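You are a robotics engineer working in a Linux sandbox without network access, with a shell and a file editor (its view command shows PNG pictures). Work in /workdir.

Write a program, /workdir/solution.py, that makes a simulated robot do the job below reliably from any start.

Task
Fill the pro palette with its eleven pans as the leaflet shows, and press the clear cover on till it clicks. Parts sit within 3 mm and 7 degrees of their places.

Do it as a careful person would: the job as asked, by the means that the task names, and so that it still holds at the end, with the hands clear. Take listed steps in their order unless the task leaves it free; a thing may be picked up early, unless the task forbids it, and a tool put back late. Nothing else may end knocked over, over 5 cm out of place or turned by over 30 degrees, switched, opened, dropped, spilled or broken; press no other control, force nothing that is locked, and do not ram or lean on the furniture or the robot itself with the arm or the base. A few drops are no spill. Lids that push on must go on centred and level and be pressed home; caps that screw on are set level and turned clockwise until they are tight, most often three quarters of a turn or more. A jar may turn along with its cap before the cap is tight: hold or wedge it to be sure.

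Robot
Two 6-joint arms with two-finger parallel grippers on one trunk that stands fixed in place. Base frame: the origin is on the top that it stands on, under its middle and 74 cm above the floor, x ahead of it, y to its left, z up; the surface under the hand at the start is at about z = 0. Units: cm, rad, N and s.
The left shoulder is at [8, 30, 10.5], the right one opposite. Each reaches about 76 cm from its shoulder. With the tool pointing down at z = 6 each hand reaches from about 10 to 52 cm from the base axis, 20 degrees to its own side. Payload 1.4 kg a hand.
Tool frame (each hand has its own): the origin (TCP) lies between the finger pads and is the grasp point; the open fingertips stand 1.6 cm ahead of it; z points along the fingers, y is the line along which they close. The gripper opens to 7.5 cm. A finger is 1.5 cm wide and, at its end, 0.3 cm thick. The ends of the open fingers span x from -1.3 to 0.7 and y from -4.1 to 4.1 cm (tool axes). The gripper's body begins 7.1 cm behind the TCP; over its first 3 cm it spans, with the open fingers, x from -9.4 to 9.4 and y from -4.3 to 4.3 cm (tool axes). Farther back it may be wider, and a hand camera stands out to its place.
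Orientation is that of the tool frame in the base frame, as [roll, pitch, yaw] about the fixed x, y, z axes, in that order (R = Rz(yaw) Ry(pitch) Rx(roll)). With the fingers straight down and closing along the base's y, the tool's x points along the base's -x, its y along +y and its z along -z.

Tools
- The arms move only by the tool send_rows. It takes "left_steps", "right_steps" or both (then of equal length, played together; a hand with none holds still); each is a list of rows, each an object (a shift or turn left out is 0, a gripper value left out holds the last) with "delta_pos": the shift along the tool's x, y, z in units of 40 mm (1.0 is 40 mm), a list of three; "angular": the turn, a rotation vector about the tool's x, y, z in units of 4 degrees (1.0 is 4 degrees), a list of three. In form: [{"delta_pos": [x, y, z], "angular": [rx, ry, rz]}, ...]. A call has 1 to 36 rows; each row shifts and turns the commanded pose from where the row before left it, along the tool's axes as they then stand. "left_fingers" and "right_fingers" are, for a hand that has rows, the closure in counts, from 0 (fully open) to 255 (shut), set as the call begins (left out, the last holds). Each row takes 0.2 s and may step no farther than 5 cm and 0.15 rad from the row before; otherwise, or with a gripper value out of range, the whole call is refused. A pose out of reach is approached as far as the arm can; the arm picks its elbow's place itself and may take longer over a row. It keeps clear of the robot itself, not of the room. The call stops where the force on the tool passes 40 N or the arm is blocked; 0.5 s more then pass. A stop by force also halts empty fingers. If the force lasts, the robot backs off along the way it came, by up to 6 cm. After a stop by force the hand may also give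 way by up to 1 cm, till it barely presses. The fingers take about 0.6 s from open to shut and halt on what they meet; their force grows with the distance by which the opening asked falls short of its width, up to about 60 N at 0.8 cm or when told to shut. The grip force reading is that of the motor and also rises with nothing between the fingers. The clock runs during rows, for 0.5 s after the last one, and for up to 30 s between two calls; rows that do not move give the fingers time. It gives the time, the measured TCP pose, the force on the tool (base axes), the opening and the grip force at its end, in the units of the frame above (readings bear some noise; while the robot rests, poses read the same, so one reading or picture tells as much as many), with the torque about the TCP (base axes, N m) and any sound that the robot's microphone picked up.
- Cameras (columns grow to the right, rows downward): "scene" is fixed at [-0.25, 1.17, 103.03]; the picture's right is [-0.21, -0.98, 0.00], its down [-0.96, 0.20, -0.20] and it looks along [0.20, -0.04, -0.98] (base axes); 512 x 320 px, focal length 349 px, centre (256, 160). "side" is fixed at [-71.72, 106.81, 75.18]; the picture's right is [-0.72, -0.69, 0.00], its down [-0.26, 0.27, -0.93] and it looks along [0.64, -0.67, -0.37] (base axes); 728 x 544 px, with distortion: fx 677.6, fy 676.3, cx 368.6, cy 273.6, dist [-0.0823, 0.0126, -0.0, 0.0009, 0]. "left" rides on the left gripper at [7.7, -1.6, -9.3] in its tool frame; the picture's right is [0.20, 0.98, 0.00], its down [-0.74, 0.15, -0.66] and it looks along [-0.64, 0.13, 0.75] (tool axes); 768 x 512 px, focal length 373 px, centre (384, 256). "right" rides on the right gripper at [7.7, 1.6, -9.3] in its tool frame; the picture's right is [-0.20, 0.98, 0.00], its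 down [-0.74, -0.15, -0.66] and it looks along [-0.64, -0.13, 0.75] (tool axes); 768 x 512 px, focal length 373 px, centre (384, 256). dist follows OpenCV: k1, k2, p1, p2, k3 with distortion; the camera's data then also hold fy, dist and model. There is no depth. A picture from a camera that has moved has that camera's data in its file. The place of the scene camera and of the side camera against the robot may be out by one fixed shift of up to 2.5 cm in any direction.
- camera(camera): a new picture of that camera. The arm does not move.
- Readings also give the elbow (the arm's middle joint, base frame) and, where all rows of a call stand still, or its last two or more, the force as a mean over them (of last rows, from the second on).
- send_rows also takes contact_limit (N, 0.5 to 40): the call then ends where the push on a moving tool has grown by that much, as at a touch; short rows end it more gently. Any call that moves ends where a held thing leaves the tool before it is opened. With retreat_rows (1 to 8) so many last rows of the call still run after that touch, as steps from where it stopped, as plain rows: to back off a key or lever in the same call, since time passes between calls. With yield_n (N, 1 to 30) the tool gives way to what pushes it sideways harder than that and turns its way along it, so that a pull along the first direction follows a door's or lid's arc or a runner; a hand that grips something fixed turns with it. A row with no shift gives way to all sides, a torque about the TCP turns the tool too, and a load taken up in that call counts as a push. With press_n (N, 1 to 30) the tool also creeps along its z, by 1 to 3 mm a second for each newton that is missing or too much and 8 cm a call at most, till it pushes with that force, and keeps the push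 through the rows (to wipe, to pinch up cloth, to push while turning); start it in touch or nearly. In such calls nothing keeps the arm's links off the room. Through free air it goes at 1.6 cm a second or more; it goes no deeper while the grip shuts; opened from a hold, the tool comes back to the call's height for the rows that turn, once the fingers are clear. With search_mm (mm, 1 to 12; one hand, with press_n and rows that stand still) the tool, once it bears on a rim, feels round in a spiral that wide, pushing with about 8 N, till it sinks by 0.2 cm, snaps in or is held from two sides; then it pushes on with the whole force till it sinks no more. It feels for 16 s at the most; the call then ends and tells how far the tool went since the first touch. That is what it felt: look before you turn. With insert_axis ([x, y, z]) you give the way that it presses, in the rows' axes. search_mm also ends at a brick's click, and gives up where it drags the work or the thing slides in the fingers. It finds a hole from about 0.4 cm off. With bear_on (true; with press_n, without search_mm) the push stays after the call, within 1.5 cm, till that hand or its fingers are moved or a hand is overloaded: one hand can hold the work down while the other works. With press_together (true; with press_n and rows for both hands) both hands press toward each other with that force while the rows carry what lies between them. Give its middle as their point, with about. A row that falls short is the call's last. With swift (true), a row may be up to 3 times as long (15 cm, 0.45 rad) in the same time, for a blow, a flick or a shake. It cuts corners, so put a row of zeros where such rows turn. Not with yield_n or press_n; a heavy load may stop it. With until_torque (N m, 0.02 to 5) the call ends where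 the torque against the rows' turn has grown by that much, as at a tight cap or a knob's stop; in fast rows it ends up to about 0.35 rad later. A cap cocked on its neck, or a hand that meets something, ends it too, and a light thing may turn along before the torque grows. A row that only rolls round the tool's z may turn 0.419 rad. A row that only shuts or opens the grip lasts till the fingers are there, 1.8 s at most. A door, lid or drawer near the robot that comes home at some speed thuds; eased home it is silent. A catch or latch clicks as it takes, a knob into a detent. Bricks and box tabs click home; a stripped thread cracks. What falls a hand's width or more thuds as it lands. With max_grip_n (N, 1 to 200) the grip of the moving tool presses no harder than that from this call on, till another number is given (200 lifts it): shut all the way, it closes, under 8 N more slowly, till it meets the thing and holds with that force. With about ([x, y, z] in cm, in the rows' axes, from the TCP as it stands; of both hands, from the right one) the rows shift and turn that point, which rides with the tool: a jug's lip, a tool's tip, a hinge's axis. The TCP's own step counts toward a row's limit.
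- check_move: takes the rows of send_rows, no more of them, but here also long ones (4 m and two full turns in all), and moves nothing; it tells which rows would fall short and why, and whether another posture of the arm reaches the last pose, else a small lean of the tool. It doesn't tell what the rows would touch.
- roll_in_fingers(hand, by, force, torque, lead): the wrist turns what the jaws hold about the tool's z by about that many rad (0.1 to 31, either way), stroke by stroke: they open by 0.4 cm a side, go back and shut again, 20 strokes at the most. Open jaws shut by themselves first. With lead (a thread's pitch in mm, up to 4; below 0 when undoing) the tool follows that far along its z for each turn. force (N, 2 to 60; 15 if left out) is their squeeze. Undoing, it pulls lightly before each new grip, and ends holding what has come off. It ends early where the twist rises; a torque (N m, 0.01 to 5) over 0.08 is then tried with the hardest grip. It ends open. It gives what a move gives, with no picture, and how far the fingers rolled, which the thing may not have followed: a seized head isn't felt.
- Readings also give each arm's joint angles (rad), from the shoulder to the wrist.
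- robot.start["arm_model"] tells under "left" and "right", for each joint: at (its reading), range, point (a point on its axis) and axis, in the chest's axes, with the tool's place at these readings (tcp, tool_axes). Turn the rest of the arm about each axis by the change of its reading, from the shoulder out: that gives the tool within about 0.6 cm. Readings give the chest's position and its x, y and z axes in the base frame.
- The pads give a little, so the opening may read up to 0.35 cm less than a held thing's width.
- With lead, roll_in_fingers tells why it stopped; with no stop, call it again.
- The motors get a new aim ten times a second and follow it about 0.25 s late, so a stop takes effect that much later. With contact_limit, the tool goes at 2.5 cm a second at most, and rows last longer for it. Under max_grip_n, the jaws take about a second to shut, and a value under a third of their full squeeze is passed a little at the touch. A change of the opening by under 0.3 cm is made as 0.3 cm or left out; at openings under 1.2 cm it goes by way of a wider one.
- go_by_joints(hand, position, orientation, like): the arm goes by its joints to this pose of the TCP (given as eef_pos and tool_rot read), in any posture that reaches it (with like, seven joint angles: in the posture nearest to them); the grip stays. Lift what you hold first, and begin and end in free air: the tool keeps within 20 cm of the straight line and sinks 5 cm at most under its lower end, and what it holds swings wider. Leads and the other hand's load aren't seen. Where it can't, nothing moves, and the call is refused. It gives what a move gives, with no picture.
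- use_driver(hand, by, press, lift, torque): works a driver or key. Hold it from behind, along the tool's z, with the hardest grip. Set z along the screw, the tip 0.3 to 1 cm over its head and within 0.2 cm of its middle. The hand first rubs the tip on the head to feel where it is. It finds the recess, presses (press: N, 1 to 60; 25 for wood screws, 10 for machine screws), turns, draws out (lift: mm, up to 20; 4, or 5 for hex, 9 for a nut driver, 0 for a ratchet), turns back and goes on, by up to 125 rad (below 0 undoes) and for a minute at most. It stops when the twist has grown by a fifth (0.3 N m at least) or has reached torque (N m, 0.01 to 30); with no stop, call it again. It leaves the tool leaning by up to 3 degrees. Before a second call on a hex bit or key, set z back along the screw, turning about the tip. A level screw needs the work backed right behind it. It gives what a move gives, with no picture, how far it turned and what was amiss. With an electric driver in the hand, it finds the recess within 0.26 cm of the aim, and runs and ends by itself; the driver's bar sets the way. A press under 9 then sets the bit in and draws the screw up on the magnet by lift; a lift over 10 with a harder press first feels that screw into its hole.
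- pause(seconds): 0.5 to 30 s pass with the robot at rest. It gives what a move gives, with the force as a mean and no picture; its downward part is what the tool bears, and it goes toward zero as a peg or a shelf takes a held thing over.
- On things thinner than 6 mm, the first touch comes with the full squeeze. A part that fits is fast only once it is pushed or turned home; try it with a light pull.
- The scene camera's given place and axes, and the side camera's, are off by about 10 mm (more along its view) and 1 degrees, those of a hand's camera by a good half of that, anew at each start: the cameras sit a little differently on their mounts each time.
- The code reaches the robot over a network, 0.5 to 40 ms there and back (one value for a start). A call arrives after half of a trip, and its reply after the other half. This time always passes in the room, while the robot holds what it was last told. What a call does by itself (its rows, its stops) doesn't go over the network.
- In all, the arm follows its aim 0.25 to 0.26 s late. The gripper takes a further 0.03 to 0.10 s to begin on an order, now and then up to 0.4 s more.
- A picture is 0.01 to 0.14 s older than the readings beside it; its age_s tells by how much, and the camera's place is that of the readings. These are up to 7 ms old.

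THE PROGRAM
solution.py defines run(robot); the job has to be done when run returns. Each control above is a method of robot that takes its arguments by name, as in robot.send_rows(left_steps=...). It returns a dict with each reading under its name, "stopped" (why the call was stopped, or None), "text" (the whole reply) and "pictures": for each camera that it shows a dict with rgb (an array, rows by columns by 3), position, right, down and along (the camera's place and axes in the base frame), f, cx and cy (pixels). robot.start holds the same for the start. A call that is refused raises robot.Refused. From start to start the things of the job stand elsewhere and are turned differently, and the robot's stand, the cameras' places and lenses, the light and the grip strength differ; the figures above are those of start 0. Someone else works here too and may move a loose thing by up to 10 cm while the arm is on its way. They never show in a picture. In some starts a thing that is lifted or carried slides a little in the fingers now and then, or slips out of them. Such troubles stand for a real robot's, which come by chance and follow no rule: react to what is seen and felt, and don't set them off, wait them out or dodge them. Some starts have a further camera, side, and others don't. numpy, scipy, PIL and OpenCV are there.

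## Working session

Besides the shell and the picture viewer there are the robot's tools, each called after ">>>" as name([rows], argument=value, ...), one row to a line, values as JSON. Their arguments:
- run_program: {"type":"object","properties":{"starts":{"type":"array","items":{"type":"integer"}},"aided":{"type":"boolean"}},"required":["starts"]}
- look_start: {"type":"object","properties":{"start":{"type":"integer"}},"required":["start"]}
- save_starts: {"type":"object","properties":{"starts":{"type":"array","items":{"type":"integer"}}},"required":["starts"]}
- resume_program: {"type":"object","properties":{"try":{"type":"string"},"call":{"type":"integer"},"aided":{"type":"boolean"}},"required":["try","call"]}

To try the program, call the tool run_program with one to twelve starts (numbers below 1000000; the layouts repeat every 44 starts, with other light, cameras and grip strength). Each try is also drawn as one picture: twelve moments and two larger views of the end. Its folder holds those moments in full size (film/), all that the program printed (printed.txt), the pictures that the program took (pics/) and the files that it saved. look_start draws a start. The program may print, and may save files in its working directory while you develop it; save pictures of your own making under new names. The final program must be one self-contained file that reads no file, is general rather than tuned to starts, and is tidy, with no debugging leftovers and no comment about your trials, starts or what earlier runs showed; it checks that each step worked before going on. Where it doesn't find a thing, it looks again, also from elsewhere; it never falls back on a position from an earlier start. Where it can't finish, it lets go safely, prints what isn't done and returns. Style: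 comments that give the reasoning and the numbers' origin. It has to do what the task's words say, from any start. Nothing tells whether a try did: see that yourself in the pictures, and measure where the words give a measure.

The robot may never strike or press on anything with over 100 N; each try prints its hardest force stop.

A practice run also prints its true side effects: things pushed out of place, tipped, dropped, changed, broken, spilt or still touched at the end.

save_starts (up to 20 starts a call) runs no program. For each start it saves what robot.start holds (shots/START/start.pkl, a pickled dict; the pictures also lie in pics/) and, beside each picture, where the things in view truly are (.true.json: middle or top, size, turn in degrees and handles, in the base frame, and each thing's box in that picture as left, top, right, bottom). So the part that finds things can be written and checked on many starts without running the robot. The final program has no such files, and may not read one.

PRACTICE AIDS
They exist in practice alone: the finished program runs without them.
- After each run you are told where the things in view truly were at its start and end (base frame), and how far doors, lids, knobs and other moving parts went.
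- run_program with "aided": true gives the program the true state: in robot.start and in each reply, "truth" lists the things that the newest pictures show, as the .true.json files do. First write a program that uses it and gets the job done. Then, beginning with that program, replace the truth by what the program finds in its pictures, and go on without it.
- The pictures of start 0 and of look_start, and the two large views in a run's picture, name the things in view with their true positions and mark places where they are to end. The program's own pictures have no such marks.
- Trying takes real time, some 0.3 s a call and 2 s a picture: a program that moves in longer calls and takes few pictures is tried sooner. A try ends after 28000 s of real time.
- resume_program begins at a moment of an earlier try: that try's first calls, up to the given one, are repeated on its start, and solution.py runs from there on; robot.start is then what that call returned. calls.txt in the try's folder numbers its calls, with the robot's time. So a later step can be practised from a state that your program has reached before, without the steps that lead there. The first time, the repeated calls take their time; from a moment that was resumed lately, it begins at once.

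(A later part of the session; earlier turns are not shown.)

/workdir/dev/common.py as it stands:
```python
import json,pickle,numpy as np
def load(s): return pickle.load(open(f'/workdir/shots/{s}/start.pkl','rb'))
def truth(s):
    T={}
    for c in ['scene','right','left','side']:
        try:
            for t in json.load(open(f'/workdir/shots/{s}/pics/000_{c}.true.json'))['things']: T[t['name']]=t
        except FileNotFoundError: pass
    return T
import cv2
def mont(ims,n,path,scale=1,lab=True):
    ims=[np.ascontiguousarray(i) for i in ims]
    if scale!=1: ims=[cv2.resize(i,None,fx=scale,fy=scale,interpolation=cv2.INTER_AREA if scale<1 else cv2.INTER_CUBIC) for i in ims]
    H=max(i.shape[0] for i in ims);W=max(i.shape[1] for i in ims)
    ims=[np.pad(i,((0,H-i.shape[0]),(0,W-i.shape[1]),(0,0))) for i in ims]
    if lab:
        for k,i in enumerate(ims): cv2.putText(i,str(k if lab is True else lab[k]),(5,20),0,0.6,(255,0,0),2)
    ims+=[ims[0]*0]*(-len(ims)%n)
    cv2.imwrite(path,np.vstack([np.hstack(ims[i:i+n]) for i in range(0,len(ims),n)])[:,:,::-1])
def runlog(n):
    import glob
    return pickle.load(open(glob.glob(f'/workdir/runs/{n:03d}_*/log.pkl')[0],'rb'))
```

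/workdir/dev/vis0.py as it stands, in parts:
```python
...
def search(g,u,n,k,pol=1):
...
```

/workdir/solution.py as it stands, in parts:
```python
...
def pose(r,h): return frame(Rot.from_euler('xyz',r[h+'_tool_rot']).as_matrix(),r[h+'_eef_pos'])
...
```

```bash
mkdir -p /workdir/src; cd /workdir/src; cat > a_geom.py <<'E'
import itertools

import cv2
import numpy as np
from scipy.spatial.transform import Rotation

DEG = np.pi / 180


# ---------------------------------------------------------------- poses

def rx(a):
    c, s = np.cos(a), np.sin(a)
    return np.array([[1, 0, 0], [0, c, -s], [0, s, c]])


def ry(a):
    c, s = np.cos(a), np.sin(a)
    return np.array([[c, 0, s], [0, 1, 0], [-s, 0, c]])


def rz(a):
    c, s = np.cos(a), np.sin(a)
    return np.array([[c, -s, 0], [s, c, 0], [0, 0, 1]])


def frame(R=np.eye(3), p=(0, 0, 0)):
    T = np.eye(4)
    T[:3, :3], T[:3, 3] = R, p
    return T


def shift(x=0, y=0, z=0):
    return frame(p=(x, y, z))


def inv(T):
    return frame(T[:3, :3].T, -T[:3, :3].T @ T[:3, 3])


def apply(T, points):
    return np.asarray(points) @ T[:3, :3].T + T[:3, 3]


def to_pose(d):
    """The pose of a shift (cm) and a rotation vector (rad)."""
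    return frame(cv2.Rodrigues(np.array(d[3:], float))[0], d[:3])


def to_vector(T):
    return np.r_[T[:3, 3], Rotation.from_matrix(T[:3, :3]).as_rotvec()]


def yaw_of(T):
    return np.arctan2(T[1, 0], T[0, 0])


def tilt_of(T):
    return np.arccos(np.clip(T[2, 2], -1, 1))


def wrap(a, period=2 * np.pi):
    return (a + period / 2) % period - period / 2


def unit(v):
    v = np.asarray(v, float)
    return v / np.maximum(np.linalg.norm(v, axis=-1, keepdims=True), 1e-9)


def pointing_down(yaw, pitch=0.0):
    """Tool axes with the fingers down; the hand faces `yaw`, and `pitch` swings the tips that way."""
    return rz(yaw) @ ry(-pitch) @ np.diag([-1.0, 1, -1])


# ---------------------------------------------------------------- arm geometry
# Lengths and joint ranges are those of robot.start["arm_model"]; the arms mirror each other.

SIDE = {"left": 1.0, "right": -1.0}
UPPER_ARM, FOREARM, WRIST, HAND = 26.4, (24.5, 6.0), 7.4, (16.63, 4.4)
Q_LOW = np.array([-2.583, -1.536, 0.035, -1.536, 0.035, -2.059])
Q_HIGH = np.array([3.019, 2.059, 3.054, 1.536, 3.107, 2.059])
TOOL_IN_FLANGE = np.array([[0, 0, 1.0], [0, 1, 0], [-1, 0, 0]])


def shoulder(hand):
    return np.array([6, 30 * SIDE[hand], 10.49])


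def chain(hand, q):
    """The tool's pose, and a point on and the direction of each joint's axis."""
    s = SIDE[hand]
    R1 = rz(-s * q[0])
    p2 = shoulder(hand) + R1 @ [2, 0, 0]
    R2 = R1 @ ry(q[1])
    p3 = p2 + R2 @ [0, 0, UPPER_ARM]
    R3 = R2 @ ry(q[2] - np.pi / 2)
    p4 = p3 + R3 @ [FOREARM[0], 0, FOREARM[1]]
    R4 = R3 @ ry(q[3])
    p5 = p4 + R4 @ [WRIST, 0, 0]
    R5 = R4 @ rz(s * (q[4] - np.pi / 2))
    R6 = R5 @ rx(-s * q[5])
    tool = frame(R6 @ TOOL_IN_FLANGE, p5 + R6 @ [HAND[0], 0, -HAND[1]])
    points = np.array([shoulder(hand), p2, p3, p4, p5, p5])
    axes = np.array([[0, 0, -s], R1[:, 1], R1[:, 1], R1[:, 1], s * R4[:, 2], -s * R5[:, 0]])
    return tool, points, axes


def forward(hand, q):
    return chain(hand, q)[0]


def inverse(hand, T):
    """The elbow-up joint angles for a tool pose, or None beyond the arm's length."""
    s, R = SIDE[hand], T[:3, :3]
    wrist = T[:3, 3] - HAND[0] * R[:, 2] - HAND[1] * R[:, 0] - shoulder(hand)
    swing = np.arctan2(wrist[1], wrist[0])
    M = rz(-swing) @ R @ TOOL_IN_FLANGE.T
    dip = np.arctan2(-M[2, 0], M[0, 0])
    r = np.hypot(wrist[0], wrist[1]) - 2 - WRIST * np.cos(dip)
    z = wrist[2] + WRIST * np.sin(dip)
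    fore = np.hypot(*FOREARM)
    cosine = (r * r + z * z - UPPER_ARM ** 2 - fore ** 2) / (2 * UPPER_ARM * fore)
    if abs(cosine) > 1:
        return None
    bend = np.arccos(cosine)
    q2 = np.arctan2(r, z) - np.arctan2(fore * np.sin(bend), UPPER_ARM + fore * cosine)
    q3 = bend + np.arctan2(FOREARM[1], FOREARM[0])
    return np.array([-s * swing, q2, q3, dip - q2 - q3 + np.pi / 2,
                     np.pi / 2 + s * np.arcsin(np.clip(M[1, 0], -1, 1)), -s * np.arctan2(-M[1, 2], M[1, 1])])


def gravity_torque(hand, q):
    """Rough joint torques (N m) from the links' weight; only their pattern matters, for the sag."""
    tool, p, axes = chain(hand, q)
    centres = np.array([(p[1] + p[2]) / 2, (p[2] + p[3]) / 2, (p[3] + p[4]) / 2, p[4], apply(tool, [-4, 0, -10])])
    weights = 9.81 * np.array([1.5, 1.0, 0.45, 0.4, 0.8])
    torque = np.zeros(6)
    for j in range(1, 6):
        lever = weights[j - 1:] @ (centres[j - 1:] - p[j]) / 100
        torque[j] = lever[0] * axes[j, 1] - lever[1] * axes[j, 0]
    return torque


def jacobian(hand, q, at):
    """Shift of the point `at` and turn (base axes) for a radian of each joint."""
    _, p, axes = chain(hand, q)
    return np.vstack([np.cross(axes, at - p).T, axes.T])
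E
cat > b_things.py <<'E'


# ---------------------------------------------------------------- the things
# Sizes (cm) were measured in hand-camera pictures. Each thing's frame has its origin in the
# middle of its top face and z up.

BOARD_TOP = 0.8
PALETTE_TOP = 2.8                 # the palette is 2.0 high and stands on the board
INSERT_HALF = (6.265, 9.465)      # its raised middle, which holds the wells
CASE_HALF = (6.6, 9.8)            # its outline, and the cover's
LEDGE_DEPTH = 0.95                # the step between the two, on which the cover comes to rest
PAN_HEIGHT = 1.4
PAN_RIM = 0.15                    # bare metal round the colour
WELL_PLAY = 0.04                  # a well is this much wider than its pan on each side
WELL_DEPTH = 0.6


class Pan:
    def __init__(self, name, colour, half, is_round, well):
        self.name, self.colour, self.half, self.is_round = name, np.array(colour, float), half, is_round
        self.well = shift(*well)  # the well's mouth in the palette's frame
        self.pose = None          # in the base frame, where it was last seen
        self.seated = False

    def outline(self, grow=0.0, z=0.0):
        if self.is_round:
            return circle(self.half[0] + grow, z)
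        return rectangle(self.half[0] + grow, self.half[1] + grow, z)

    def corners(self, grow=0.0):
        """Points whose hull is the pan."""
        if self.is_round:
            ring = circle(self.half[0] + grow, 0, 16)[0]
        else:
            ring = np.array([[1, 1, 0], [-1, 1, 0], [-1, -1, 0], [1, -1, 0]]) * (np.r_[self.half, 0] + grow)
        return np.vstack([ring, ring - [0, 0, PAN_HEIGHT]])


def make_pans():
    """The pans in the leaflet's order (its steps 2 to 5), each with the well that it shows for it.

    The palette's x runs from the row of small round wells to the big ones. Colours are RGB as a
    neutral camera shows them where the rim reads 185.
    """
    small, big, oblong = (1.4, 1.4), (2.6, 2.6), (1.4, 2.6)
    return [Pan("highlighter", (196, 189, 165), oblong, False, (4.1, -6.4)),
            Pan("contour", (96, 66, 57), oblong, False, (4.1, -0.2)),
            Pan("face powder", (186, 157, 123), big, True, (3.0, 6.3)),
            Pan("orange lip", (208, 124, 66), small, False, (0, -7.6)),
            Pan("pink lip", (196, 116, 146), small, False, (0, -3.3)),
            Pan("red lip", (170, 55, 60), small, False, (0, 1.0)),
            Pan("green shadow", (108, 148, 58), small, True, (-4.2, 0)),
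            Pan("purple shadow", (108, 62, 148), small, True, (-4.2, 3.8)),
            Pan("teal shadow", (55, 150, 145), small, True, (-4.2, 7.6)),
            Pan("yellow shadow", (190, 164, 42), small, True, (-4.2, -7.6)),
            Pan("blue shadow", (60, 86, 175), small, True, (-4.2, -3.8))]


def circle(radius, z=0.0, count=40):
    """Points on an outline and their outward normals."""
    a = (np.arange(count) + 0.5) * 2 * np.pi / count
    out = np.c_[np.cos(a), np.sin(a), np.zeros(count)]
    return radius * out + [0, 0, z], out


def rectangle(half_x, half_y, z=0.0, count=10, corner=0.3):
    """As circle(), with `count` points a side and none within `corner` of a corner."""
    points, normals = [], []
    for nx, ny in ((1, 0), (0, 1), (-1, 0), (0, -1)):
        along = np.linspace(-1, 1, count)[:, None] * ((half_y if nx else half_x) - corner)
        points.append([nx * half_x, ny * half_y, z] + along * [-ny, nx, 0])
        normals.append(np.tile([nx, ny, 0.0], (count, 1)))
    return np.vstack(points), np.vstack(normals)
E
cat > c_vision.py <<'E'


# ---------------------------------------------------------------- fitting models to edges

FOCAL, CENTRE, WIDTH, HEIGHT = 373.0, np.array([383.5, 255.5]), 768, 512
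GREY = np.ones(3) / 3


def project(points):
    return points[..., :2] / np.maximum(points[..., 2:], 0.5) * FOCAL + CENTRE


def sample(image, xy):
    xy = np.asarray(xy, np.float32)
    return cv2.remap(image, xy[..., 0], xy[..., 1], cv2.INTER_CUBIC, borderMode=cv2.BORDER_REPLICATE)


def chroma(colour):
    """The direction in RGB in which this colour differs from grey."""
    return unit(colour - np.mean(colour))


class Edges:
    """Points on a model's edges, with the edge's direction, the way out across it, and the mix
    of R, G and B that rises on that way out."""

    def __init__(self, points, out, rises, along=None):
        self.points, self.out = points, out
        self.rises = np.broadcast_to(rises, points.shape)
        self.along = np.c_[-out[:, 1], out[:, 0], out[:, 2] * 0] if along is None else along

    def __getitem__(self, keep):
        return Edges(self.points[keep], self.out[keep], self.rises[keep], self.along[keep])

    def __add__(self, other):
        return Edges(*(np.vstack([getattr(self, k), getattr(other, k)]) for k in ("points", "out", "rises", "along")))

    def in_picture(self, T):
        """Pixel places and outward pixel normals when the model stands at T before the camera."""
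        u = project(apply(T, self.points))
        t = project(apply(T, self.points + 0.01 * self.along)) - u
        n = unit(np.c_[t[:, 1], -t[:, 0]])
        out = project(apply(T, self.points + 0.01 * self.out)) - u
        return u, n * np.sign((n * out).sum(1))[:, None]


def cover_up(mask, points, margin=3):
    """Marks in the mask what the hull of these points (camera frame) hides."""
    if (points[:, 2] > 1).all():
        hull = cv2.convexHull(np.round(project(points)).astype(np.int32))
        cv2.fillConvexPoly(mask, hull, 1)
        cv2.polylines(mask, [hull], True, 1, 2 * margin)


def visible(mask, u):
    x, y = np.round(np.clip(u, 0, [WIDTH - 1, HEIGHT - 1])).astype(int).T
    return (x > 3) & (x < WIDTH - 4) & (y > 3) & (y < HEIGHT - 4) & (mask[y, x] == 0)


def find_edges(image, u, n, rises, reach):
    """How far along its normal the steepest rise lies from each point (px), and how steep it is."""
    s = np.arange(-reach - 1, reach + 1.01, 0.5)
    line = u[:, None] + s[None, :, None] * n[:, None]
    side = np.c_[-n[:, 1], n[:, 0]][:, None]
    profile = np.einsum("ijk,ik->ij", sum(sample(image, line + a * side) for a in (-1.2, 0, 1.2)) / 3, rises)
    slope, s = profile[:, 2:] - profile[:, :-2], s[1:-1]
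    peak = (slope[:, 1:-1] >= slope[:, :-2]) & (slope[:, 1:-1] >= slope[:, 2:])
    score = np.where(peak, slope[:, 1:-1] * np.exp(-0.5 * (s[1:-1] / reach) ** 2), 0)
    rows, i = np.arange(len(u)), score.argmax(1) + 1
    before, top, after = slope[rows, i - 1], slope[rows, i], slope[rows, i + 1]
    offset = s[i] + np.clip(0.25 * (before - after) / np.minimum(before - 2 * top + after, -1e-6), -0.5, 0.5)
    return offset, np.where(score.max(1) > 0, top, 0)


class Fit:
    """A model's pose before the camera, drawn onto the picture's edges.

    `spread` says how far the guess may be out (cm and rad, in the model's axes); `reaches` are
    the search distances (px) of the passes. Afterwards `match` is the share of the visible edge
    points that lie on an edge, `seen` their number, and `information` the inverse covariance.
    """

    def __init__(self, image, mask, edges, guess, spread, reaches, weakest=2.0):
        self.pose, self.match, self.seen, self.information = guess, 0.0, 0, np.zeros((6, 6))
        prior = np.diag(1 / np.square(spread))
        for reach in reaches:
            u, n = edges.in_picture(self.pose)
            keep = visible(mask, u) & (apply(self.pose, edges.points)[:, 2] > 2)
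            self.seen = int(keep.sum())
            if self.seen < 8:
                self.match = 0.0
                return
            points, u, n = edges.points[keep], u[keep], n[keep]
            offset, strength = find_edges(image, u, n, edges.rises[keep], reach)
            target, found = u + offset[:, None] * n, strength > weakest
            # Edges are good to about 0.2 px, but neighbours err alike: count each as 0.6 px.
            sigma = max(0.6, reach / 4)
            for soft in (reach / 2, reach / 4, reach / 5, reach / 5):
                P = apply(self.pose, points)
                miss = ((project(P) - target) * n).sum(1)
                grad = FOCAL / P[:, 2:] * np.c_[n, -(n * P[:, :2]).sum(1) / P[:, 2]] @ self.pose[:3, :3]
                J = np.c_[grad, np.cross(points, grad)]
                weight = found / (1 + (miss / soft) ** 2) / sigma ** 2
                self.information = J.T @ (weight[:, None] * J)
                pull = J.T @ (weight * miss) + prior @ to_vector(inv(guess) @ self.pose)
                self.pose = self.pose @ to_pose(-np.linalg.solve(self.information + prior, pull))
            self.on_edge = found & (np.abs(miss) < 0.8)
            self.match = float(self.on_edge.mean())
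            self.kept, self.miss, self.strength = keep, miss, strength


def slide(image, mask, edges, poses, blur, cap):
    """For each pose, the mean rise of the log picture across the edges: a coarse, wide search."""
    soft = np.log(cv2.GaussianBlur(image, (0, 0), blur) + 10)
    gx, gy = (cv2.Sobel(soft, cv2.CV_32F, a, 1 - a) / 8 * (mask == 0)[..., None] for a in (1, 0))
    scores = []
    for T, shifts in poses:
        _, n = edges.in_picture(T)
        u = np.round(project(apply(T, edges.points)[None] + shifts[:, None])).astype(int)
        inside = ((u >= 0) & (u < [WIDTH, HEIGHT])).all(-1)
        x, y = np.clip(u[..., 0], 0, WIDTH - 1), np.clip(u[..., 1], 0, HEIGHT - 1)
        rise = ((gx[y, x] * n[:, :1] + gy[y, x] * n[:, 1:]) * edges.rises).sum(-1)
        score = (np.clip(rise, -cap, cap) * inside).mean(1) / cap
        scores.append((score.max(), frame(p=shifts[score.argmax()]) @ T))
    return sorted(scores, key=lambda entry: -entry[0])


def grid(*axes):
    return np.stack(np.meshgrid(*axes), -1).reshape(-1, len(axes))


# ---------------------------------------------------------------- the fingers in the picture
# Corners of one finger as (x, outward from its pad, z) in the tool frame, triangulated from both
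# hand cameras: the tip's three, then two up the edge that faces the camera, two up the far edge.
FINGER = np.array([[0.495, 0.001, 1.385], [0.565, 0.268, 1.422], [-0.541, 0, 1.37],
                   [0.575, 0.753, -1.336], [0.59, 1.859, -4.0], [-1.873, 0.008, -0.1], [-3.779, 0.14, -2.2]])
TIP = 1.4


def nominal_mount(hand):
    """The hand camera in the tool frame, as the robot's description gives it."""
    s = SIDE[hand]
    along = unit([-0.643, 0.133 * s, 0.754])
    right = np.array([0.2035 * s, 0.979, 0])
    right = unit(right - along * (right @ along))
    return frame(np.array([right, np.cross(along, right), along]).T, [7.73, -1.59 * s, -9.32])


def finger_edges(gap):
    """The outline of the open, dark fingers against a lighter ground."""
    points, along, out = [], [], []
    for s in (1, -1):
        corner = FINGER * [1, s, 1] + [0, s * gap / 2, 0]
        for a, b, count, start, end, way in ((0, 1, 2, 0.3, 0.7, (0, 0, 1)), (1, 3, 10, 0.1, 0.93, (0, s, 0)),
                                             (3, 4, 12, 0.07, 1, (0, s, 0)), (0, 2, 5, 0.2, 0.85, (0, -s, 0)),
                                             (2, 5, 8, 0.12, 1, (0, -s, 0)), (5, 6, 8, 0, 1, (0, -s, 0))):
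            points.append(corner[a] + np.linspace(start, end, count)[:, None] * (corner[b] - corner[a]))
            along += [corner[b] - corner[a]] * count
            out += [way] * count
    return Edges(np.vstack(points), np.array(out, float), GREY, np.array(along))


def finger_mask(mount, gap):
    """What the fingers and the gripper's body hide."""
    mask = np.zeros((HEIGHT, WIDTH), np.uint8)
    tip = np.vstack([FINGER[[0, 1, 2, 3, 5]], [[0.6, 0, -1.4], [-0.55, 0.27, 1.4], [-2.9, 0.75, -1.3]]])
    root = np.vstack([FINGER[[3, 4, 5, 6]], [[0.6, 0, -1.4], [0.7, 0, -6.5], [0.7, 3.5, -6.2], [-8.2, 0, -7]]])
    for s, part in itertools.product((1, -1), (tip, root)):
        cover_up(mask, apply(inv(mount), part * [1, s, 1] + [0, s * gap / 2, 0]))
    cover_up(mask, apply(inv(mount), grid([-9.4, -1.0], [-4.3, 4.3], [-7.1, -8.0])))
    return mask


def prepare(rgb):
    return cv2.GaussianBlur(np.asarray(rgb, np.float32), (0, 0), 0.6)


def fit_mount(hand, image, gap):
    """The tool's pose before its camera, from the open fingers' outline."""
    edges, free = finger_edges(gap), np.zeros((HEIGHT, WIDTH), np.uint8)
    span = np.arange(-1.75, 1.76, 0.125)
    guess = slide(image, free, edges, [(inv(nominal_mount(hand)), grid(span, span, np.arange(-2.2, 2.3, 0.2)))], 2.5, 0.06)
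    return Fit(image, free, edges, guess[0][1], [0.5, 0.5, 0.5, 0.008, 0.008, 0.008], (10, 6, 3, 2, 2), 6)


# ---------------------------------------------------------------- palette and pans in the picture

def palette_edges(pans, eye):
    """The empty wells' mouths and the palette's outline as seen from `eye` (palette frame)."""
    rims = [(INSERT_HALF, 0, 0.4), (CASE_HALF, -LEDGE_DEPTH, 0.5), (CASE_HALF, BOARD_TOP - PALETTE_TOP, 2.2)]
    rims = [Edges(*rectangle(*half, z, 20, corner), GREY) for half, z, corner in rims]
    # On each side only the rim that stands out farthest, seen from there, meets the light board.
    outermost = np.argmax([((rim.points - eye) * rim.out).sum(1) / (eye[2] - rim.points[:, 2]) for rim in rims], 0)
    edges = rims[0][outermost == 0] + rims[1][outermost == 1] + rims[2][outermost == 2]
    for pan in pans:
        if not pan.seated:
            points, out = pan.outline(WELL_PLAY)
            edges = edges + Edges(apply(pan.well, points), out, GREY)
    return edges


def inlay_edges(pan, colour):
    return Edges(*pan.outline(-PAN_RIM), -chroma(colour))
E
cat > /workdir/dev/build.py <<'E'
import sys,glob
def src(upto='z'): return ''.join(open(f).read() for f in sorted(glob.glob('/workdir/src/*.py')) if f.split('/')[-1][0]<=upto)
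if __name__=='__main__':
    s=src(sys.argv[2] if len(sys.argv)>2 else 'z')
    if len(sys.argv)>1 and sys.argv[1]!='-': s+='\n\n'+open(sys.argv[1]).read()
    open('/workdir/solution.py','w').write(s);print(len(s.split('\n')),'lines')
E
cd /workdir/dev; cat > t1.py <<'E'
from build import src
from common import *
import time
exec(src('c'));np.set_printoptions(precision=3,suppress=True,linewidth=170)
X=[];ims=[]
for s in list(range(48)):
    d=load(s)
    for h in SIDE:
        im=prepare(d['pictures'][h]['rgb']);t=time.time();f=fit_mount(h,im,d[h+'_finger_gap'])
        X.append(np.r_[f.match,to_vector(inv(nominal_mount(h))@inv(f.pose))])
        if s<2:
            m=finger_mask(inv(f.pose),7.5);o=im.copy();o[m>0]+=[60,0,0];ims.append(np.clip(o,0,255).astype('u1'))
X=np.array(X);print(np.sort(X[:,0])[:20],X.mean(0),X.std(0),time.time()-t);print(np.sqrt(np.diag(np.linalg.inv(f.information))))
mont(ims,2,'a.png',.6)
E
python t1.py
```

```text
[0.878 0.878 0.889 0.9   0.911 0.922 0.933 0.933 0.944 0.944 0.944 0.956 0.956 0.956 0.956 0.967 0.967 0.967 0.967 0.967] [ 0.978 -0.007  0.08  -0.169 -0.001  0.    -0.   ] [0.027 0.383 0.358 0.631 0.006 0.005 0.005] 0.2527890205383301
[0.009 0.007 0.014 0.002 0.002 0.003]
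```

View /workdir/dev/a.png

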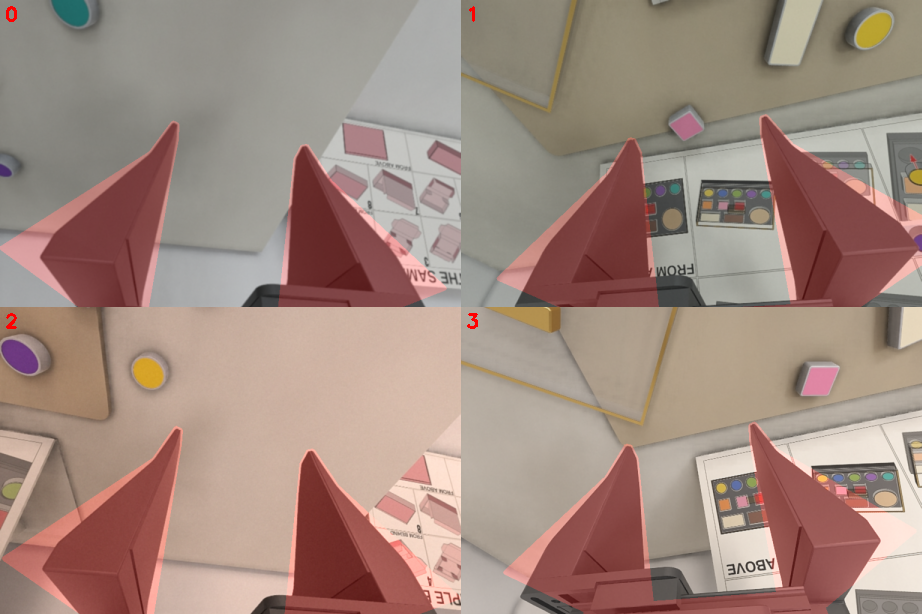

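```bash
cd /workdir/src; python - <<'E'
s=open('c_vision.py').read()
s=s.replace("[0.7, 0, -6.5], [0.7, 3.5, -6.2], [-8.2, 0, -7]","[0.7, 0, -6.5], [0.7, 2.6, -5.6], [-8.2, 0, -7]")
s=s.replace("    cover_up(mask, apply(inv(mount), grid([-9.4, -1.0], [-4.3, 4.3], [-7.1, -8.0])))\n","    mask[430:] = 1\n")
open('c_vision.py','w').write(s)
E
cat > d_arm.py <<'E'


# ---------------------------------------------------------------- where the hands truly are

class Calibration:
    """A Kalman filter for what the motor readings don't tell, fed by every sight of the palette.

    For each arm: a fixed error of each joint, its sag under the arm's weight, its backlash, a
    remainder that changes as the arm moves on, and the camera's seat. Then the palette's pose.
    """
    OFFSET, SAG, BACKLASH, REST, MOUNT = (np.arange(6) + 6 * k for k in range(5))
    FIRST = {"left": 0, "right": 30}
    PALETTE = np.arange(60, 66)
    REST_SPREAD = 0.002

    def __init__(self):
        arm = np.r_[[0.02, 0.025, 0.025, 0.04, 0.04, 0.04], [0.004] * 3, [0.01] * 3, [0.003] * 6,
                    [self.REST_SPREAD] * 6, [0.02] * 3, [0.003] * 3]
        self.x = np.zeros(66)
        self.P = np.diag(np.square(np.r_[arm, arm, np.zeros(6)]))
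        self.mounts, self.palette_guess = {}, None

    def part(self, hand, name):
        return self.FIRST[hand] + name

    def pattern(self, hand, q, slack):
        """The matrix that turns the state into the six joint errors."""
        A = np.zeros((6, 66))
        for name, factor in ((self.OFFSET, 1), (self.SAG, gravity_torque(hand, q)), (self.BACKLASH, slack), (self.REST, 1)):
            A[range(6), self.part(hand, name)] = factor
        return A

    def error(self, hand, q, slack):
        return self.pattern(hand, q, slack) @ self.x

    def mount(self, hand):
        return self.mounts[hand] @ to_pose(self.x[self.part(hand, self.MOUNT)])

    @property
    def palette(self):
        return self.palette_guess @ to_pose(self.x[self.PALETTE])

    def place_palette(self, T):
        """Starts the palette anew, lying flat at about this place."""
        self.palette_guess = frame(rz(yaw_of(T)), (T[0, 3], T[1, 3], PALETTE_TOP))
        self.x[self.PALETTE] = self.P[self.PALETTE] = self.P[:, self.PALETTE] = 0
        self.P[self.PALETTE, self.PALETTE] = np.square([5, 5, 0.03, 0.002, 0.002, 0.2])

    def moved(self, hand, by):
        """The remainder is forgotten as the joints move on."""
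        rest, keep = self.part(hand, self.REST), np.exp(-np.abs(by) / 0.3 - 0.03)
        self.x[rest] *= keep
        self.P[rest] *= keep[:, None]
        self.P[:, rest] *= keep
        self.P[rest, rest] += self.REST_SPREAD ** 2 * (1 - keep ** 2)

    def predict(self, hand, q, slack):
        """The palette before the camera, and how that changes with the state."""
        A, palette = self.pattern(hand, q, slack), self.palette
        true = q + A @ self.x
        seen = inv(forward(hand, true) @ self.mount(hand)) @ palette
        H = -np.kron(np.eye(2), palette[:3, :3].T) @ jacobian(hand, true, palette[:3, 3]) @ A
        back = seen[:3, :3].T
        H[:, self.part(hand, self.MOUNT)] = -np.block([[back, back @ np.cross(np.eye(3), seen[:3, 3]).T],
                                                       [np.zeros((3, 3)), back]])
        H[:, self.PALETTE] = np.eye(6)
        return seen, H

    def update(self, hand, q, slack, fit):
        before = self.x.copy()
        for _ in range(3):
            seen, H = self.predict(hand, q, slack)
            gain = self.P @ H.T @ fit.information @ np.linalg.inv(H @ self.P @ H.T @ fit.information + np.eye(6))
            self.x = before + gain @ (to_vector(inv(seen) @ fit.pose) + H @ (self.x - before))
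        self.P -= gain @ H @ self.P
        self.P = (self.P + self.P.T) / 2


# ---------------------------------------------------------------- moving an arm

# How far each joint stays behind its command (rad) when it moves up and down: its friction.
LAG_UP = np.array([5, 14, 13, 11, 11, 13]) / 1000
LAG_DOWN = np.array([-7, -19, -18, -12, -13, -14]) / 1000
BACKLASH = 0.004
FULL_GAP = 7.5


def row(start, end):
    step = to_vector(inv(start) @ end)
    return {"delta_pos": (step[:3] / 4).tolist(), "angular": (step[3:] / (4 * DEG)).tolist()}


class Arm:
    def __init__(self, robot, hand, calibration):
        self.robot, self.hand, self.calibration = robot, hand, calibration
        self.q, self.slack = None, np.zeros(6)
        self.read(robot.start)
        self.command = self.q.copy()

    def read(self, reply):
        h = self.hand
        pose = frame(Rotation.from_euler("xyz", reply[h + "_tool_rot"]).as_matrix(), reply[h + "_eef_pos"])
        q = np.array(reply[h + "_joint angles"])[[0, 1, 3, 4, 5, 6]]
        from_pose = inverse(h, pose)
        if from_pose is not None and np.abs(from_pose - q).max() < 0.004:
            q = (q + from_pose) / 2  # both are rounded; their mean is the better
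        if self.q is not None:
            self.slack = np.clip(self.slack + (q - self.q) / BACKLASH, -1, 1)
            self.calibration.moved(h, q - self.q)
        self.q, self.reply, self.gap = q, reply, reply[h + "_finger_gap"]

    @property
    def tool(self):
        """The tool's true pose."""
        return forward(self.hand, self.q + self.calibration.error(self.hand, self.q, self.slack))

    @property
    def camera(self):
        return self.tool @ self.calibration.mount(self.hand)

    def joints_for(self, T):
        """The readings at which the tool truly is at T."""
        q = inverse(self.hand, T)
        return None if q is None else q - self.calibration.error(self.hand, q, np.zeros(6))

    def send(self, commands, gap=None, **options):
        h = self.hand
        if gap is not None:
            options[h + "_fingers"] = int(np.clip(round(255 * (1 - gap / FULL_GAP)), 0, 255))
        for first in range(0, len(commands), 36):
            part = commands[first:first + 36]
            poses = [forward(h, q) for q in [self.command] + part]
            self.read(self.robot.send_rows(**{h + "_steps": [row(a, b) for a, b in zip(poses, poses[1:])]}, **options))
            self.command = part[-1]
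            if self.reply["stopped"] or "out of reach" in self.reply["text"]:
                print("STOP", self.reply["text"])

    def follow(self, goals, settle=3, **options):
        """Runs through these readings, each command leading its joint by the friction's lag."""
        commands, command, at, slack = [], self.command, self.q, self.slack
        backlash = self.calibration.x[self.calibration.part(self.hand, Calibration.BACKLASH)]
        for goal in goals:
            moves = np.abs(goal - backlash * slack - at) > 0.0012
            way = np.sign(goal - backlash * slack - at)
            slack = np.where(moves, way, slack)
            at = np.where(moves, goal - backlash * slack, at)
            command = np.where(moves, at + np.where(way > 0, LAG_UP, LAG_DOWN), command)
            commands.append(command)
        self.send(commands + commands[-1:] * settle, **options)

    def line(self, T, step=2.5, **options):
        """A straight move of the tool."""
        start = self.tool
        d = to_vector(inv(start) @ T)
        count = int(max(np.linalg.norm(d[:3]) / step, np.linalg.norm(d[3:]) / 0.08)) + 1
        self.follow([self.joints_for(start @ to_pose(d * k / count)) for k in range(1, count + 1)], **options)

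    def swing(self, T, **options):
        """A move that is straight in the joints."""
        goal, count = self.joints_for(T), 1
        while True:
            path = np.linspace(self.q, goal, count + 1)
            steps = np.array([to_vector(inv(forward(self.hand, a)) @ forward(self.hand, b)) for a, b in zip(path, path[1:])])
            if np.linalg.norm(steps[:, :3], axis=1).max() < 2.8 and np.linalg.norm(steps[:, 3:], axis=1).max() < 0.08:
                return self.follow(list(path[1:]), **options)
            count += 1

    def grip(self, gap, rows=4, **options):
        self.send([self.command] * rows, gap=gap, **options)
E
cat > /workdir/dev/x_common.py <<'E'
import pickle
np.set_printoptions(precision=3,suppress=True,linewidth=170)
class X:
    def __init__(s,robot):
        s.robot=robot;s.cal=Calibration();s.pans=make_pans();s.log=[];s.truth={}
        s.arms={h:Arm(robot,h,s.cal) for h in SIDE}
        for h in SIDE:
            f=fit_mount(h,prepare(robot.start['pictures'][h]['rgb']),7.5);s.cal.mounts[h]=inv(f.pose)
        s.tr(robot.start);s.cal.place_palette(shift(*s.truth['pro palette']['centre']));s.n=0
    def tr(s,r):
        for t in r.get('truth',[]): s.truth[t['name']]=t
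    def pan(s,n): return [p for p in s.pans if p.name.startswith(n)][0]
    def truepose(s,pan):
        t=s.truth[pan.name+' pan'];return frame(rz((t['yaw']+90)*DEG),np.array(t['centre'])+[0,0,.7])
    def look(s,a,tag='',held=None,wide=False):
        r=s.robot.camera(camera=a.hand);s.tr(r);rgb=r['pictures'][a.hand]['rgb'];s.im=prepare(rgb);s.mask=finger_mask(s.cal.mount(a.hand),a.gap)
        m=s.mask.copy()
        if held: cover_up(m,apply(inv(s.cal.mount(a.hand))@held[1],held[0].corners(.15)))
        seen,H=s.cal.predict(a.hand,a.q,a.slack);e=palette_edges(s.pans,inv(seen)[:3,3]);g=seen
        for p in s.pans:
            if p.seated: cover_up(m,apply(seen@p.well@shift(z=PAN_HEIGHT-WELL_DEPTH),p.corners(.1)))
        if wide:
            sp=np.arange(-3,3.1,.2)
            g=slide(s.im,m,e,[(seen@frame(rz(y)),grid(sp,sp,[-1.5,0,1.5])) for y in np.arange(-8,9,2)*DEG],2,.04)[0][1]
        f=Fit(s.im,m,e,g,[1,1,1,.05,.05,.05],(12,8,5,3,2,2) if wide else (7,4,2,2))
        d=to_vector(inv(seen)@f.pose);before=a.tool
        if f.match>.5 and f.seen>60: s.cal.update(a.hand,a.q,a.slack,f)
        d=to_vector(inv(before)@a.tool)
        print(f'[{s.n}] {tag} pal match {f.match:.2f}/{f.seen} tool corr mm',d[:3]*10,'deg',d[3:]/DEG);s.n+=1
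        s.log.append(dict(tag=tag,hand=a.hand,rgb=rgb,q=a.q,slack=a.slack,cmd=a.command,gap=a.gap,pal=f.pose,info=f.information,match=f.match,cam=a.camera,mount=s.cal.mount(a.hand),reply={k:v for k,v in a.reply.items() if k!='pictures'}))
        pickle.dump(s.log,open('log.pkl','wb'))
    def fitpan(s,pan,guess,spread,reaches=(10,6,3,2,2)):
        f=Fit(s.im,s.mask,inlay_edges(pan,pan.colour),guess,spread,reaches);return f
    def inhand(s,a,pan,G):
        M=s.cal.mount(a.hand);f=s.fitpan(pan,inv(M)@G,[.3,.3,.3,.1,.1,1e-3 if pan.is_round else .1]);G2=M@f.pose
        d=to_vector(inv(G)@G2);w=inv(s.cal.palette@pan.well)@a.tool@G2@shift(z=-PAN_HEIGHT);v=to_vector(w)
        print(f'    inhand {f.match:.2f}/{f.seen} change mm',d[:3]*10,d[3:]/DEG,'| bottom in well mm',v[:3]*10,'tilt',w[:2,2]/DEG,'yaw %.1f'%(wrap(yaw_of(w),np.pi/2)/DEG))
        return G2
def brief(r,h): return [l for l in r['text'].split('\n') if not l.startswith(('left_','right_','chest'))],r['stopped'],r[h+'_ft_force'],r[h+'_finger_gap']
E
cat > /workdir/dev/e4.py <<'E'
def run(robot):
    x=X(robot);a=x.arms['right'];P=x.cal.palette
    for k,(dx,dy,z,yaw,pitch) in enumerate([(2,-4,12,20,15),(2,3,9,70,0),(5,-4,9,-40,0),(3,2,8,10,0)]):
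        a.swing(frame(pointing_down(yaw*DEG,pitch*DEG),P[:3,3]*[1,1,0]+[dx,dy,z]));x.look(a,'cal',wide=k<2)
    pan=x.pan('yellow');T=x.truepose(pan);R=pointing_down(25*DEG)
    a.swing(frame(R,T[:3,3]+[0,0,5]),gap=4.6);x.look(a,'pre')
    f=x.fitpan(pan,inv(a.camera)@T,[.5,.5,.1,.01,.01,1e-3]);T=a.camera@f.pose;print('pan',f.match,T[:3,3],x.truth['yellow shadow pan']['centre'])
    goal=frame(R,T[:3,3]+[0,0,TIP-.6]);a.line(shift(z=1.2)@goal,step=1.5,settle=0);a.line(goal,step=.4);print('err',a.tool[:3,3]-goal[:3,3]);x.look(a,'at')
    f=x.fitpan(pan,inv(a.camera)@T,[.5,.5,.1,.01,.01,1e-3]);T=a.camera@f.pose;print('pan',f.match,T[:3,3],'err',a.tool[:3,3]-T[:3,3]-[0,0,TIP-.6])
    G=inv(a.tool)@T;G[1,3]=0
    a.grip(0,rows=6,max_grip_n=30);print(brief(a.reply,'right'),a.reply['right_grip_force'])
    a.line(shift(z=3.5)@a.tool,step=1);x.look(a,'lifted',(pan,G));G=x.inhand(a,pan,G);print(G)
    def target(h,off=(0,0)):
        W=x.cal.palette@pan.well@shift(*off,h+PAN_HEIGHT);cur=a.tool@G
        return W@frame(rz(yaw_of(inv(W)@cur)))@inv(G)
    a.swing(target(2));x.look(a,'above',(pan,G));G=x.inhand(a,pan,G)
    for i in range(4):
        a.line(target(.3),step=.5);x.look(a,'hover',(pan,G));G=x.inhand(a,pan,G)
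    pickle.dump((x.cal.__dict__,a.command,a.slack,G),open('state.pkl','wb'))
    a.line(target(-.7),step=.15);print(brief(a.reply,'right'));x.look(a,'down',(pan,G));G=x.inhand(a,pan,G)
    a.send([a.command]*3,press_n=10,search_mm=4);print(a.reply['text']);x.look(a,'search',(pan,G));G=x.inhand(a,pan,G)
    a.grip(3.5);x.look(a,'open',(pan,G));x.inhand(a,pan,G)
    print(x.truth['yellow shadow pan'],x.cal.x.reshape(-1,6))
    try: print(len(open('/workdir/dev/lib0.py').read()))
    except Exception as e: print(e)
E
cd /workdir/dev; cat x_common.py e4.py > e.py; python build.py e.py
```

```text
660 lines
```

>>> run_program(starts=[0], aided=true)

```text
start 0: the program ran to its end; ended at 47 s after 32 calls; force stops 0; side effects: none; picture: runs/009_start0/film.png
truly, at the start (base frame, cm): face powder pan middle [42.9, -3.7, 1.5], turned 77.0 degrees; contour pan middle [30.9, -3.7, 1.5], turned 144.0 degrees; highlighter pan middle [38.2, -20.9, 1.5], turned -17.0 degrees; red lip pan middle [15.5, 11.1, 0.7], turned -119.0 degrees; pink lip pan middle [44.6, -31.3, 1.5], turned -70.0 degrees; orange lip pan middle [23.5, -0.8, 1.5], turned -67.0 degrees; teal shadow pan middle [36.6, 16.5, 0.7], turned 113.0 degrees; purple shadow pan middle [55.7, 4.2, 0.7], turned -41.0 degrees; green shadow pan middle [21.3, 5.7, 1.5], turned 70.0 degrees; blue shadow pan middle [27.4, 13.9, 0.7], turned 90.0 degrees; yellow shadow pan middle [39.7, -14.9, 1.5], turned 11.0 degrees; palette cover middle [27.7, -45.2, 2.5], turned -136.0 degrees; beige work board middle [31.6, -20.5, 0.7], turned -90.0 degrees; pro palette middle [26.6, -20.5, 1.8], turned -90.0 degrees; palette leaflet middle [59.2, -23.4, 13.3], turned -93.0 degrees; guide ring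 middle [34.6, 22.8, -32.2], turned -90.0 degrees
truly, at the end (base frame, cm): face powder pan middle [42.9, -3.7, 1.5], turned 77.0 degrees; contour pan middle [30.9, -3.7, 1.5], turned 144.0 degrees; highlighter pan middle [38.2, -20.9, 1.5], turned -17.0 degrees; red lip pan middle [15.5, 11.1, 0.7], turned -119.0 degrees; pink lip pan middle [44.6, -31.3, 1.5], turned -70.0 degrees; orange lip pan middle [23.5, -0.8, 1.5], turned -67.0 degrees; teal shadow pan middle [36.6, 16.5, 0.7], turned 113.0 degrees; purple shadow pan middle [55.7, 4.2, 0.7], turned -41.0 degrees; green shadow pan middle [21.3, 5.7, 1.5], turned 70.0 degrees; blue shadow pan middle [27.4, 13.9, 0.7], turned 90.0 degrees; yellow shadow pan middle [22.3, -28.1, 2.9], turned 11.0 degrees; palette cover middle [27.7, -45.2, 2.5], turned -136.0 degrees; pro palette middle [26.6, -20.5, 1.8], turned -90.0 degrees; beige work board middle [31.6, -20.5, 0.7], turned -90.0 degrees; palette leaflet middle [59.2, -23.4, 13.3], turned -93.0 degrees; guide ring middle [34.6, 22.8, -32.2], turned -90.0 degrees
elbow: [3.7, -30.4, 36.51]
right joints allow a turn about the tool's z of: [2.618, -1.92]
the right tool went since the first touch: [0.11, -0.07, -0.58]
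chest position: [-0.01, -0.0, 10.48]
chest axes: [[1.0, 0.0, 0.0], [0.0, 1.0, 0.0], [0.0, 0.0, 1.0]]
stopped in row 3 (right hand): it sank and bears again, or is held from two sides; the commanded pose is now the measured one
clock: 45.3
left_eef_pos: [39.79, 29.46, 11.47]
left_tool_rot: [-3.131, -0.012, -3.134]
left_ft_force: [1.1, -0.6, 0.0]
left_mean force: [-0.17, -0.22, 0.03]
left_torque: [-0.01, 0.03, 0.02]
left_finger_gap: 7.5
left_grip_force: 0.0
left_joint angles: [0.009, 0.44, 0.0, 1.33, 1.384, 1.56, 0.016]
left_elbow: [19.3, 29.9, 34.4]
right_eef_pos: [22.64, -28.25, 4.67]
right_tool_rot: [-3.136, -0.03, -2.672]
right_ft_force: [-0.1, 0.1, 1.3]
right_mean force: [2.01, -0.31, 8.26]
right_torque: [0.06, -0.08, -0.02]
right_finger_gap: 2.67
right_grip_force: 26.7
right_joint angles: [0.192, -0.166, 0.0, 2.3, 1.035, 1.585, -0.278]
right_elbow: [3.7, -30.4, 36.51]
right joints allow a turn about the tool's z of: [2.618, -1.92]
the right tool went since the first touch: [0.11, -0.07, -0.58]
chest position: [-0.01, -0.0, 10.48]
chest axes: [[1.0, 0.0, 0.0], [0.0, 1.0, 0.0], [0.0, 0.0, 1.0]]
stopped in row 3 (right hand): it sank and bears again, or is held from two sides; the commanded pose is now the measured one
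[13] search pal match 0.92/294 tool corr mm [-0.097 -0.166  0.079] deg [0.058 0.006 0.   ]
    inhand 1.00/32 change mm [0.001 0.055 0.189] [-1.055 -0.472 -0.   ] | bottom in well mm [ 0.214 -0.476 -6.759] tilt [0.116 0.29 ] yaw 11.0
[14] open pal match 0.92/290 tool corr mm [-0.007 -0.     0.127] deg [ 0.007  0.008 -0.008]
    inhand 0.97/40 change mm [-0.046 -0.174 -0.357] [0.004 0.217 0.   ] | bottom in well mm [ 0.402 -0.545 -7.1  ] tilt [0.082 0.507] yaw 11.0
{'name': 'yellow shadow pan', 'centre': [22.3, -28.1, 2.9], 'size': [2.8, 2.8, 1.4], 'yaw': 11.0, 'tilt': 0, 'foot_top_z': [2.2, 3.6]} [[ 0.     0.     0.     0.     0.     0.   ]
 [ 0.     0.     0.     0.     0.     0.   ]
 [ 0.     0.     0.     0.     0.     0.   ]
 [ 0.     0.     0.     0.     0.     0.   ]
 [ 0.     0.     0.     0.     0.     0.   ]
 [-0.004 -0.014  0.003 -0.04  -0.008  0.039]
 [ 0.     0.001  0.001  0.001 -0.003 -0.   ]
 [-0.003 -0.    -0.    -0.002 -0.002 -0.001]
 [ 0.001  0.001 -0.    -0.     0.001  0.001]
 [-0.003 -0.001  0.001  0.001 -0.002 -0.001]
 [ 0.806  0.12   0.005 -0.002 -0.    -0.005]]
3523
```

```bash
cd /workdir; grep -v "^left_\|^right_\|^chest\|^elbow" runs/009_start0/printed.txt | cut -c1-400 | head -60; cat > dev/v2.py <<'E'
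from common import *
import sys
L=runlog(int(sys.argv[1]));idx=[int(i) for i in sys.argv[2].split(',')]
x0,y0,x1,y1=[int(v) for v in sys.argv[3].split(',')] if len(sys.argv)>3 else (230,40,550,300)
n=int(sys.argv[4]) if len(sys.argv)>4 else 3
mont([L[i]['rgb'][y0:y1,x0:x1] for i in idx],n,'/workdir/dev/a.png',1400/n/(x1-x0),lab=[f"{i} {L[i]['tag']}" for i in idx])
E
cd dev; python v2.py 9 5,6,11,12,13,14
```

```text
[0] cal pal match 1.00/274 tool corr mm [-8.248  2.309  1.61 ] deg [-0.835 -2.218  0.234]
[1] cal pal match 0.92/312 tool corr mm [-0.947 -1.471 -0.081] deg [0.68  0.042 1.55 ]
[2] cal pal match 0.96/287 tool corr mm [ 1.34  -0.579  0.153] deg [0.162 0.025 0.513]
[3] cal pal match 0.98/370 tool corr mm [ 1.011  0.657 -0.354] deg [-0.154 -0.012  0.062]
[4] pre pal match 1.00/12 tool corr mm [0. 0. 0.] deg [0. 0. 0.]
pan 1.0 [ 40.597 -14.593   1.993] [39.7, -14.9, 1.5]
err [ 0.02  -0.017  0.225]
[5] at pal match 0.00/6 tool corr mm [0. 0. 0.] deg [0. 0. 0.]
pan 1.0 [ 40.446 -14.653   1.964] err [0.171 0.043 0.253]
(['clock: 29.4', "right joints allow a turn about the tool's z of: [2.094, -2.094]"], None, [-3.3, -1.5, 2.8], 2.67) 27.2
[6] lifted pal match 0.00/6 tool corr mm [0. 0. 0.] deg [0. 0. 0.]
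    inhand 0.97/32 change mm [-0.47  -0.161  1.059] [-0.008  0.294 -0.   ] | bottom in well mm [170.28  130.707  11.244] tilt [1.27  0.544] yaw 11.2
[[-0.237  0.971 -0.021  0.178]
 [ 0.971  0.237  0.004 -0.05 ]
 [ 0.009 -0.02  -1.     0.946]
 [ 0.     0.     0.     1.   ]]
[7] above pal match 0.94/366 tool corr mm [-0.026 -0.42  -0.159] deg [0.013 0.037 0.015]
    inhand 1.00/33 change mm [ 0.107 -0.257 -0.269] [-0.239 -0.261 -0.   ] | bottom in well mm [ 1.173  1.145 20.872] tilt [-0.443 -0.532] yaw 11.2
[8] hover pal match 0.94/309 tool corr mm [ 0.062 -0.043 -0.08 ] deg [ 0.032 -0.035 -0.145]
    inhand 1.00/33 change mm [ 0.024 -0.212 -0.315] [-0.191  0.029 -0.   ] | bottom in well mm [-0.069  0.313  1.381] tilt [-0.197  0.138] yaw 11.1
[9] hover pal match 0.94/310 tool corr mm [ 0.601 -0.394  0.282] deg [ 0.064  0.099 -0.002]
    inhand 1.00/33 change mm [-0.078  0.026  0.055] [0.061 0.027 0.   ] | bottom in well mm [-1.226 -0.242  3.293] tilt [0.4   0.179] yaw 11.1
[10] hover pal match 0.93/325 tool corr mm [-0.156  0.052 -0.196] deg [ 0.008 -0.04  -0.039]
    inhand 1.00/33 change mm [ 0.018 -0.009 -0.006] [-0.015 -0.212  0.   ] | bottom in well mm [0.092 0.721 4.23 ] tilt [-0.182 -0.553] yaw 11.3
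[11] hover pal match 0.93/310 tool corr mm [-0.207  0.019 -0.141] deg [-0.046 -0.054  0.079]
    inhand 0.97/33 change mm [-0.03   0.102  0.156] [0.128 0.122 0.   ] | bottom in well mm [-0.272 -0.126  3.425] tilt [0.186 0.089] yaw 11.0
(['clock: 43.1', "right joints allow a turn about the tool's z of: [2.618, -1.92]"], None, [2.0, -0.1, 8.9], 2.67)
[12] down pal match 0.93/303 tool corr mm [-0.162  0.035 -0.105] deg [ 0.027  0.021 -0.07 ]
    inhand 1.00/32 change mm [ 0.085 -0.012  0.077] [1.161 0.344 0.   ] | bottom in well mm [-1.278  0.171 -1.169] tilt [1.314 0.67 ] yaw 11.0
STOP clock: 45.3
right joints allow a turn about the tool's z of: [2.618, -1.92]
the right tool went since the first touch: [0.11, -0.07, -0.58]
stopped in row 3 (right hand): it sank and bears again, or is held from two sides; the commanded pose is now the measured one
clock: 45.3
right joints allow a turn about the tool's z of: [2.618, -1.92]
the right tool went since the first touch: [0.11, -0.07, -0.58]
stopped in row 3 (right hand): it sank and bears again, or is held from two sides; the commanded pose is now the measured one
[13] search pal match 0.92/294 tool corr mm [-0.097 -0.166  0.079] deg [0.058 0.006 0.   ]
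    inhand 1.00/32 change mm [0.001 0.055 0.189] [-1.055 -0.472 -0.   ] | bottom in well mm [ 0.214 -0.476 -6.759] tilt [0.116 0.29 ] yaw 11.0
[14] open pal match 0.92/290 tool corr mm [-0.007 -0.     0.127] deg [ 0.007  0.008 -0.008]
    inhand 0.97/40 change mm [-0.046 -0.174 -0.357] [0.004 0.217 0.   ] | bottom in well mm [ 0.402 -0.545 -7.1  ] tilt [0.082 0.507] yaw 11.0
{'name': 'yellow shadow pan', 'centre': [22.3, -28.1, 2.9], 'size': [2.8, 2.8, 1.4], 'yaw': 11.0, 'tilt': 0, 'foot_top_z': [2.2, 3.6]} [[ 0.     0.     0.     0.     0.     0.   ]
 [ 0.     0.     0.     0.     0.     0.   ]
 [ 0.     0.     0.     0.     0.     0.   ]
 [ 0.     0.     0.     0.     0.     0.   ]
 [ 0.     0.     0.     0.     0.     0.   ]
 [-0.004 -0.014  0.003 -0.04  -0.008  0.039]
 [ 0.     0.001  0.001  0.001 -0.003 -0.   ]
 [-0.003 -0.    -0.    -0.002 -0.002 -0.001]
 [ 0.001  0.001 -0.    -0.     0.001  0.001]
 [-0.003 -0.001  0.001  0.001 -0.002 -0.001]
 [ 0.806  0.12   0.005 -0.002 -0.    -0.005]]
3523
```

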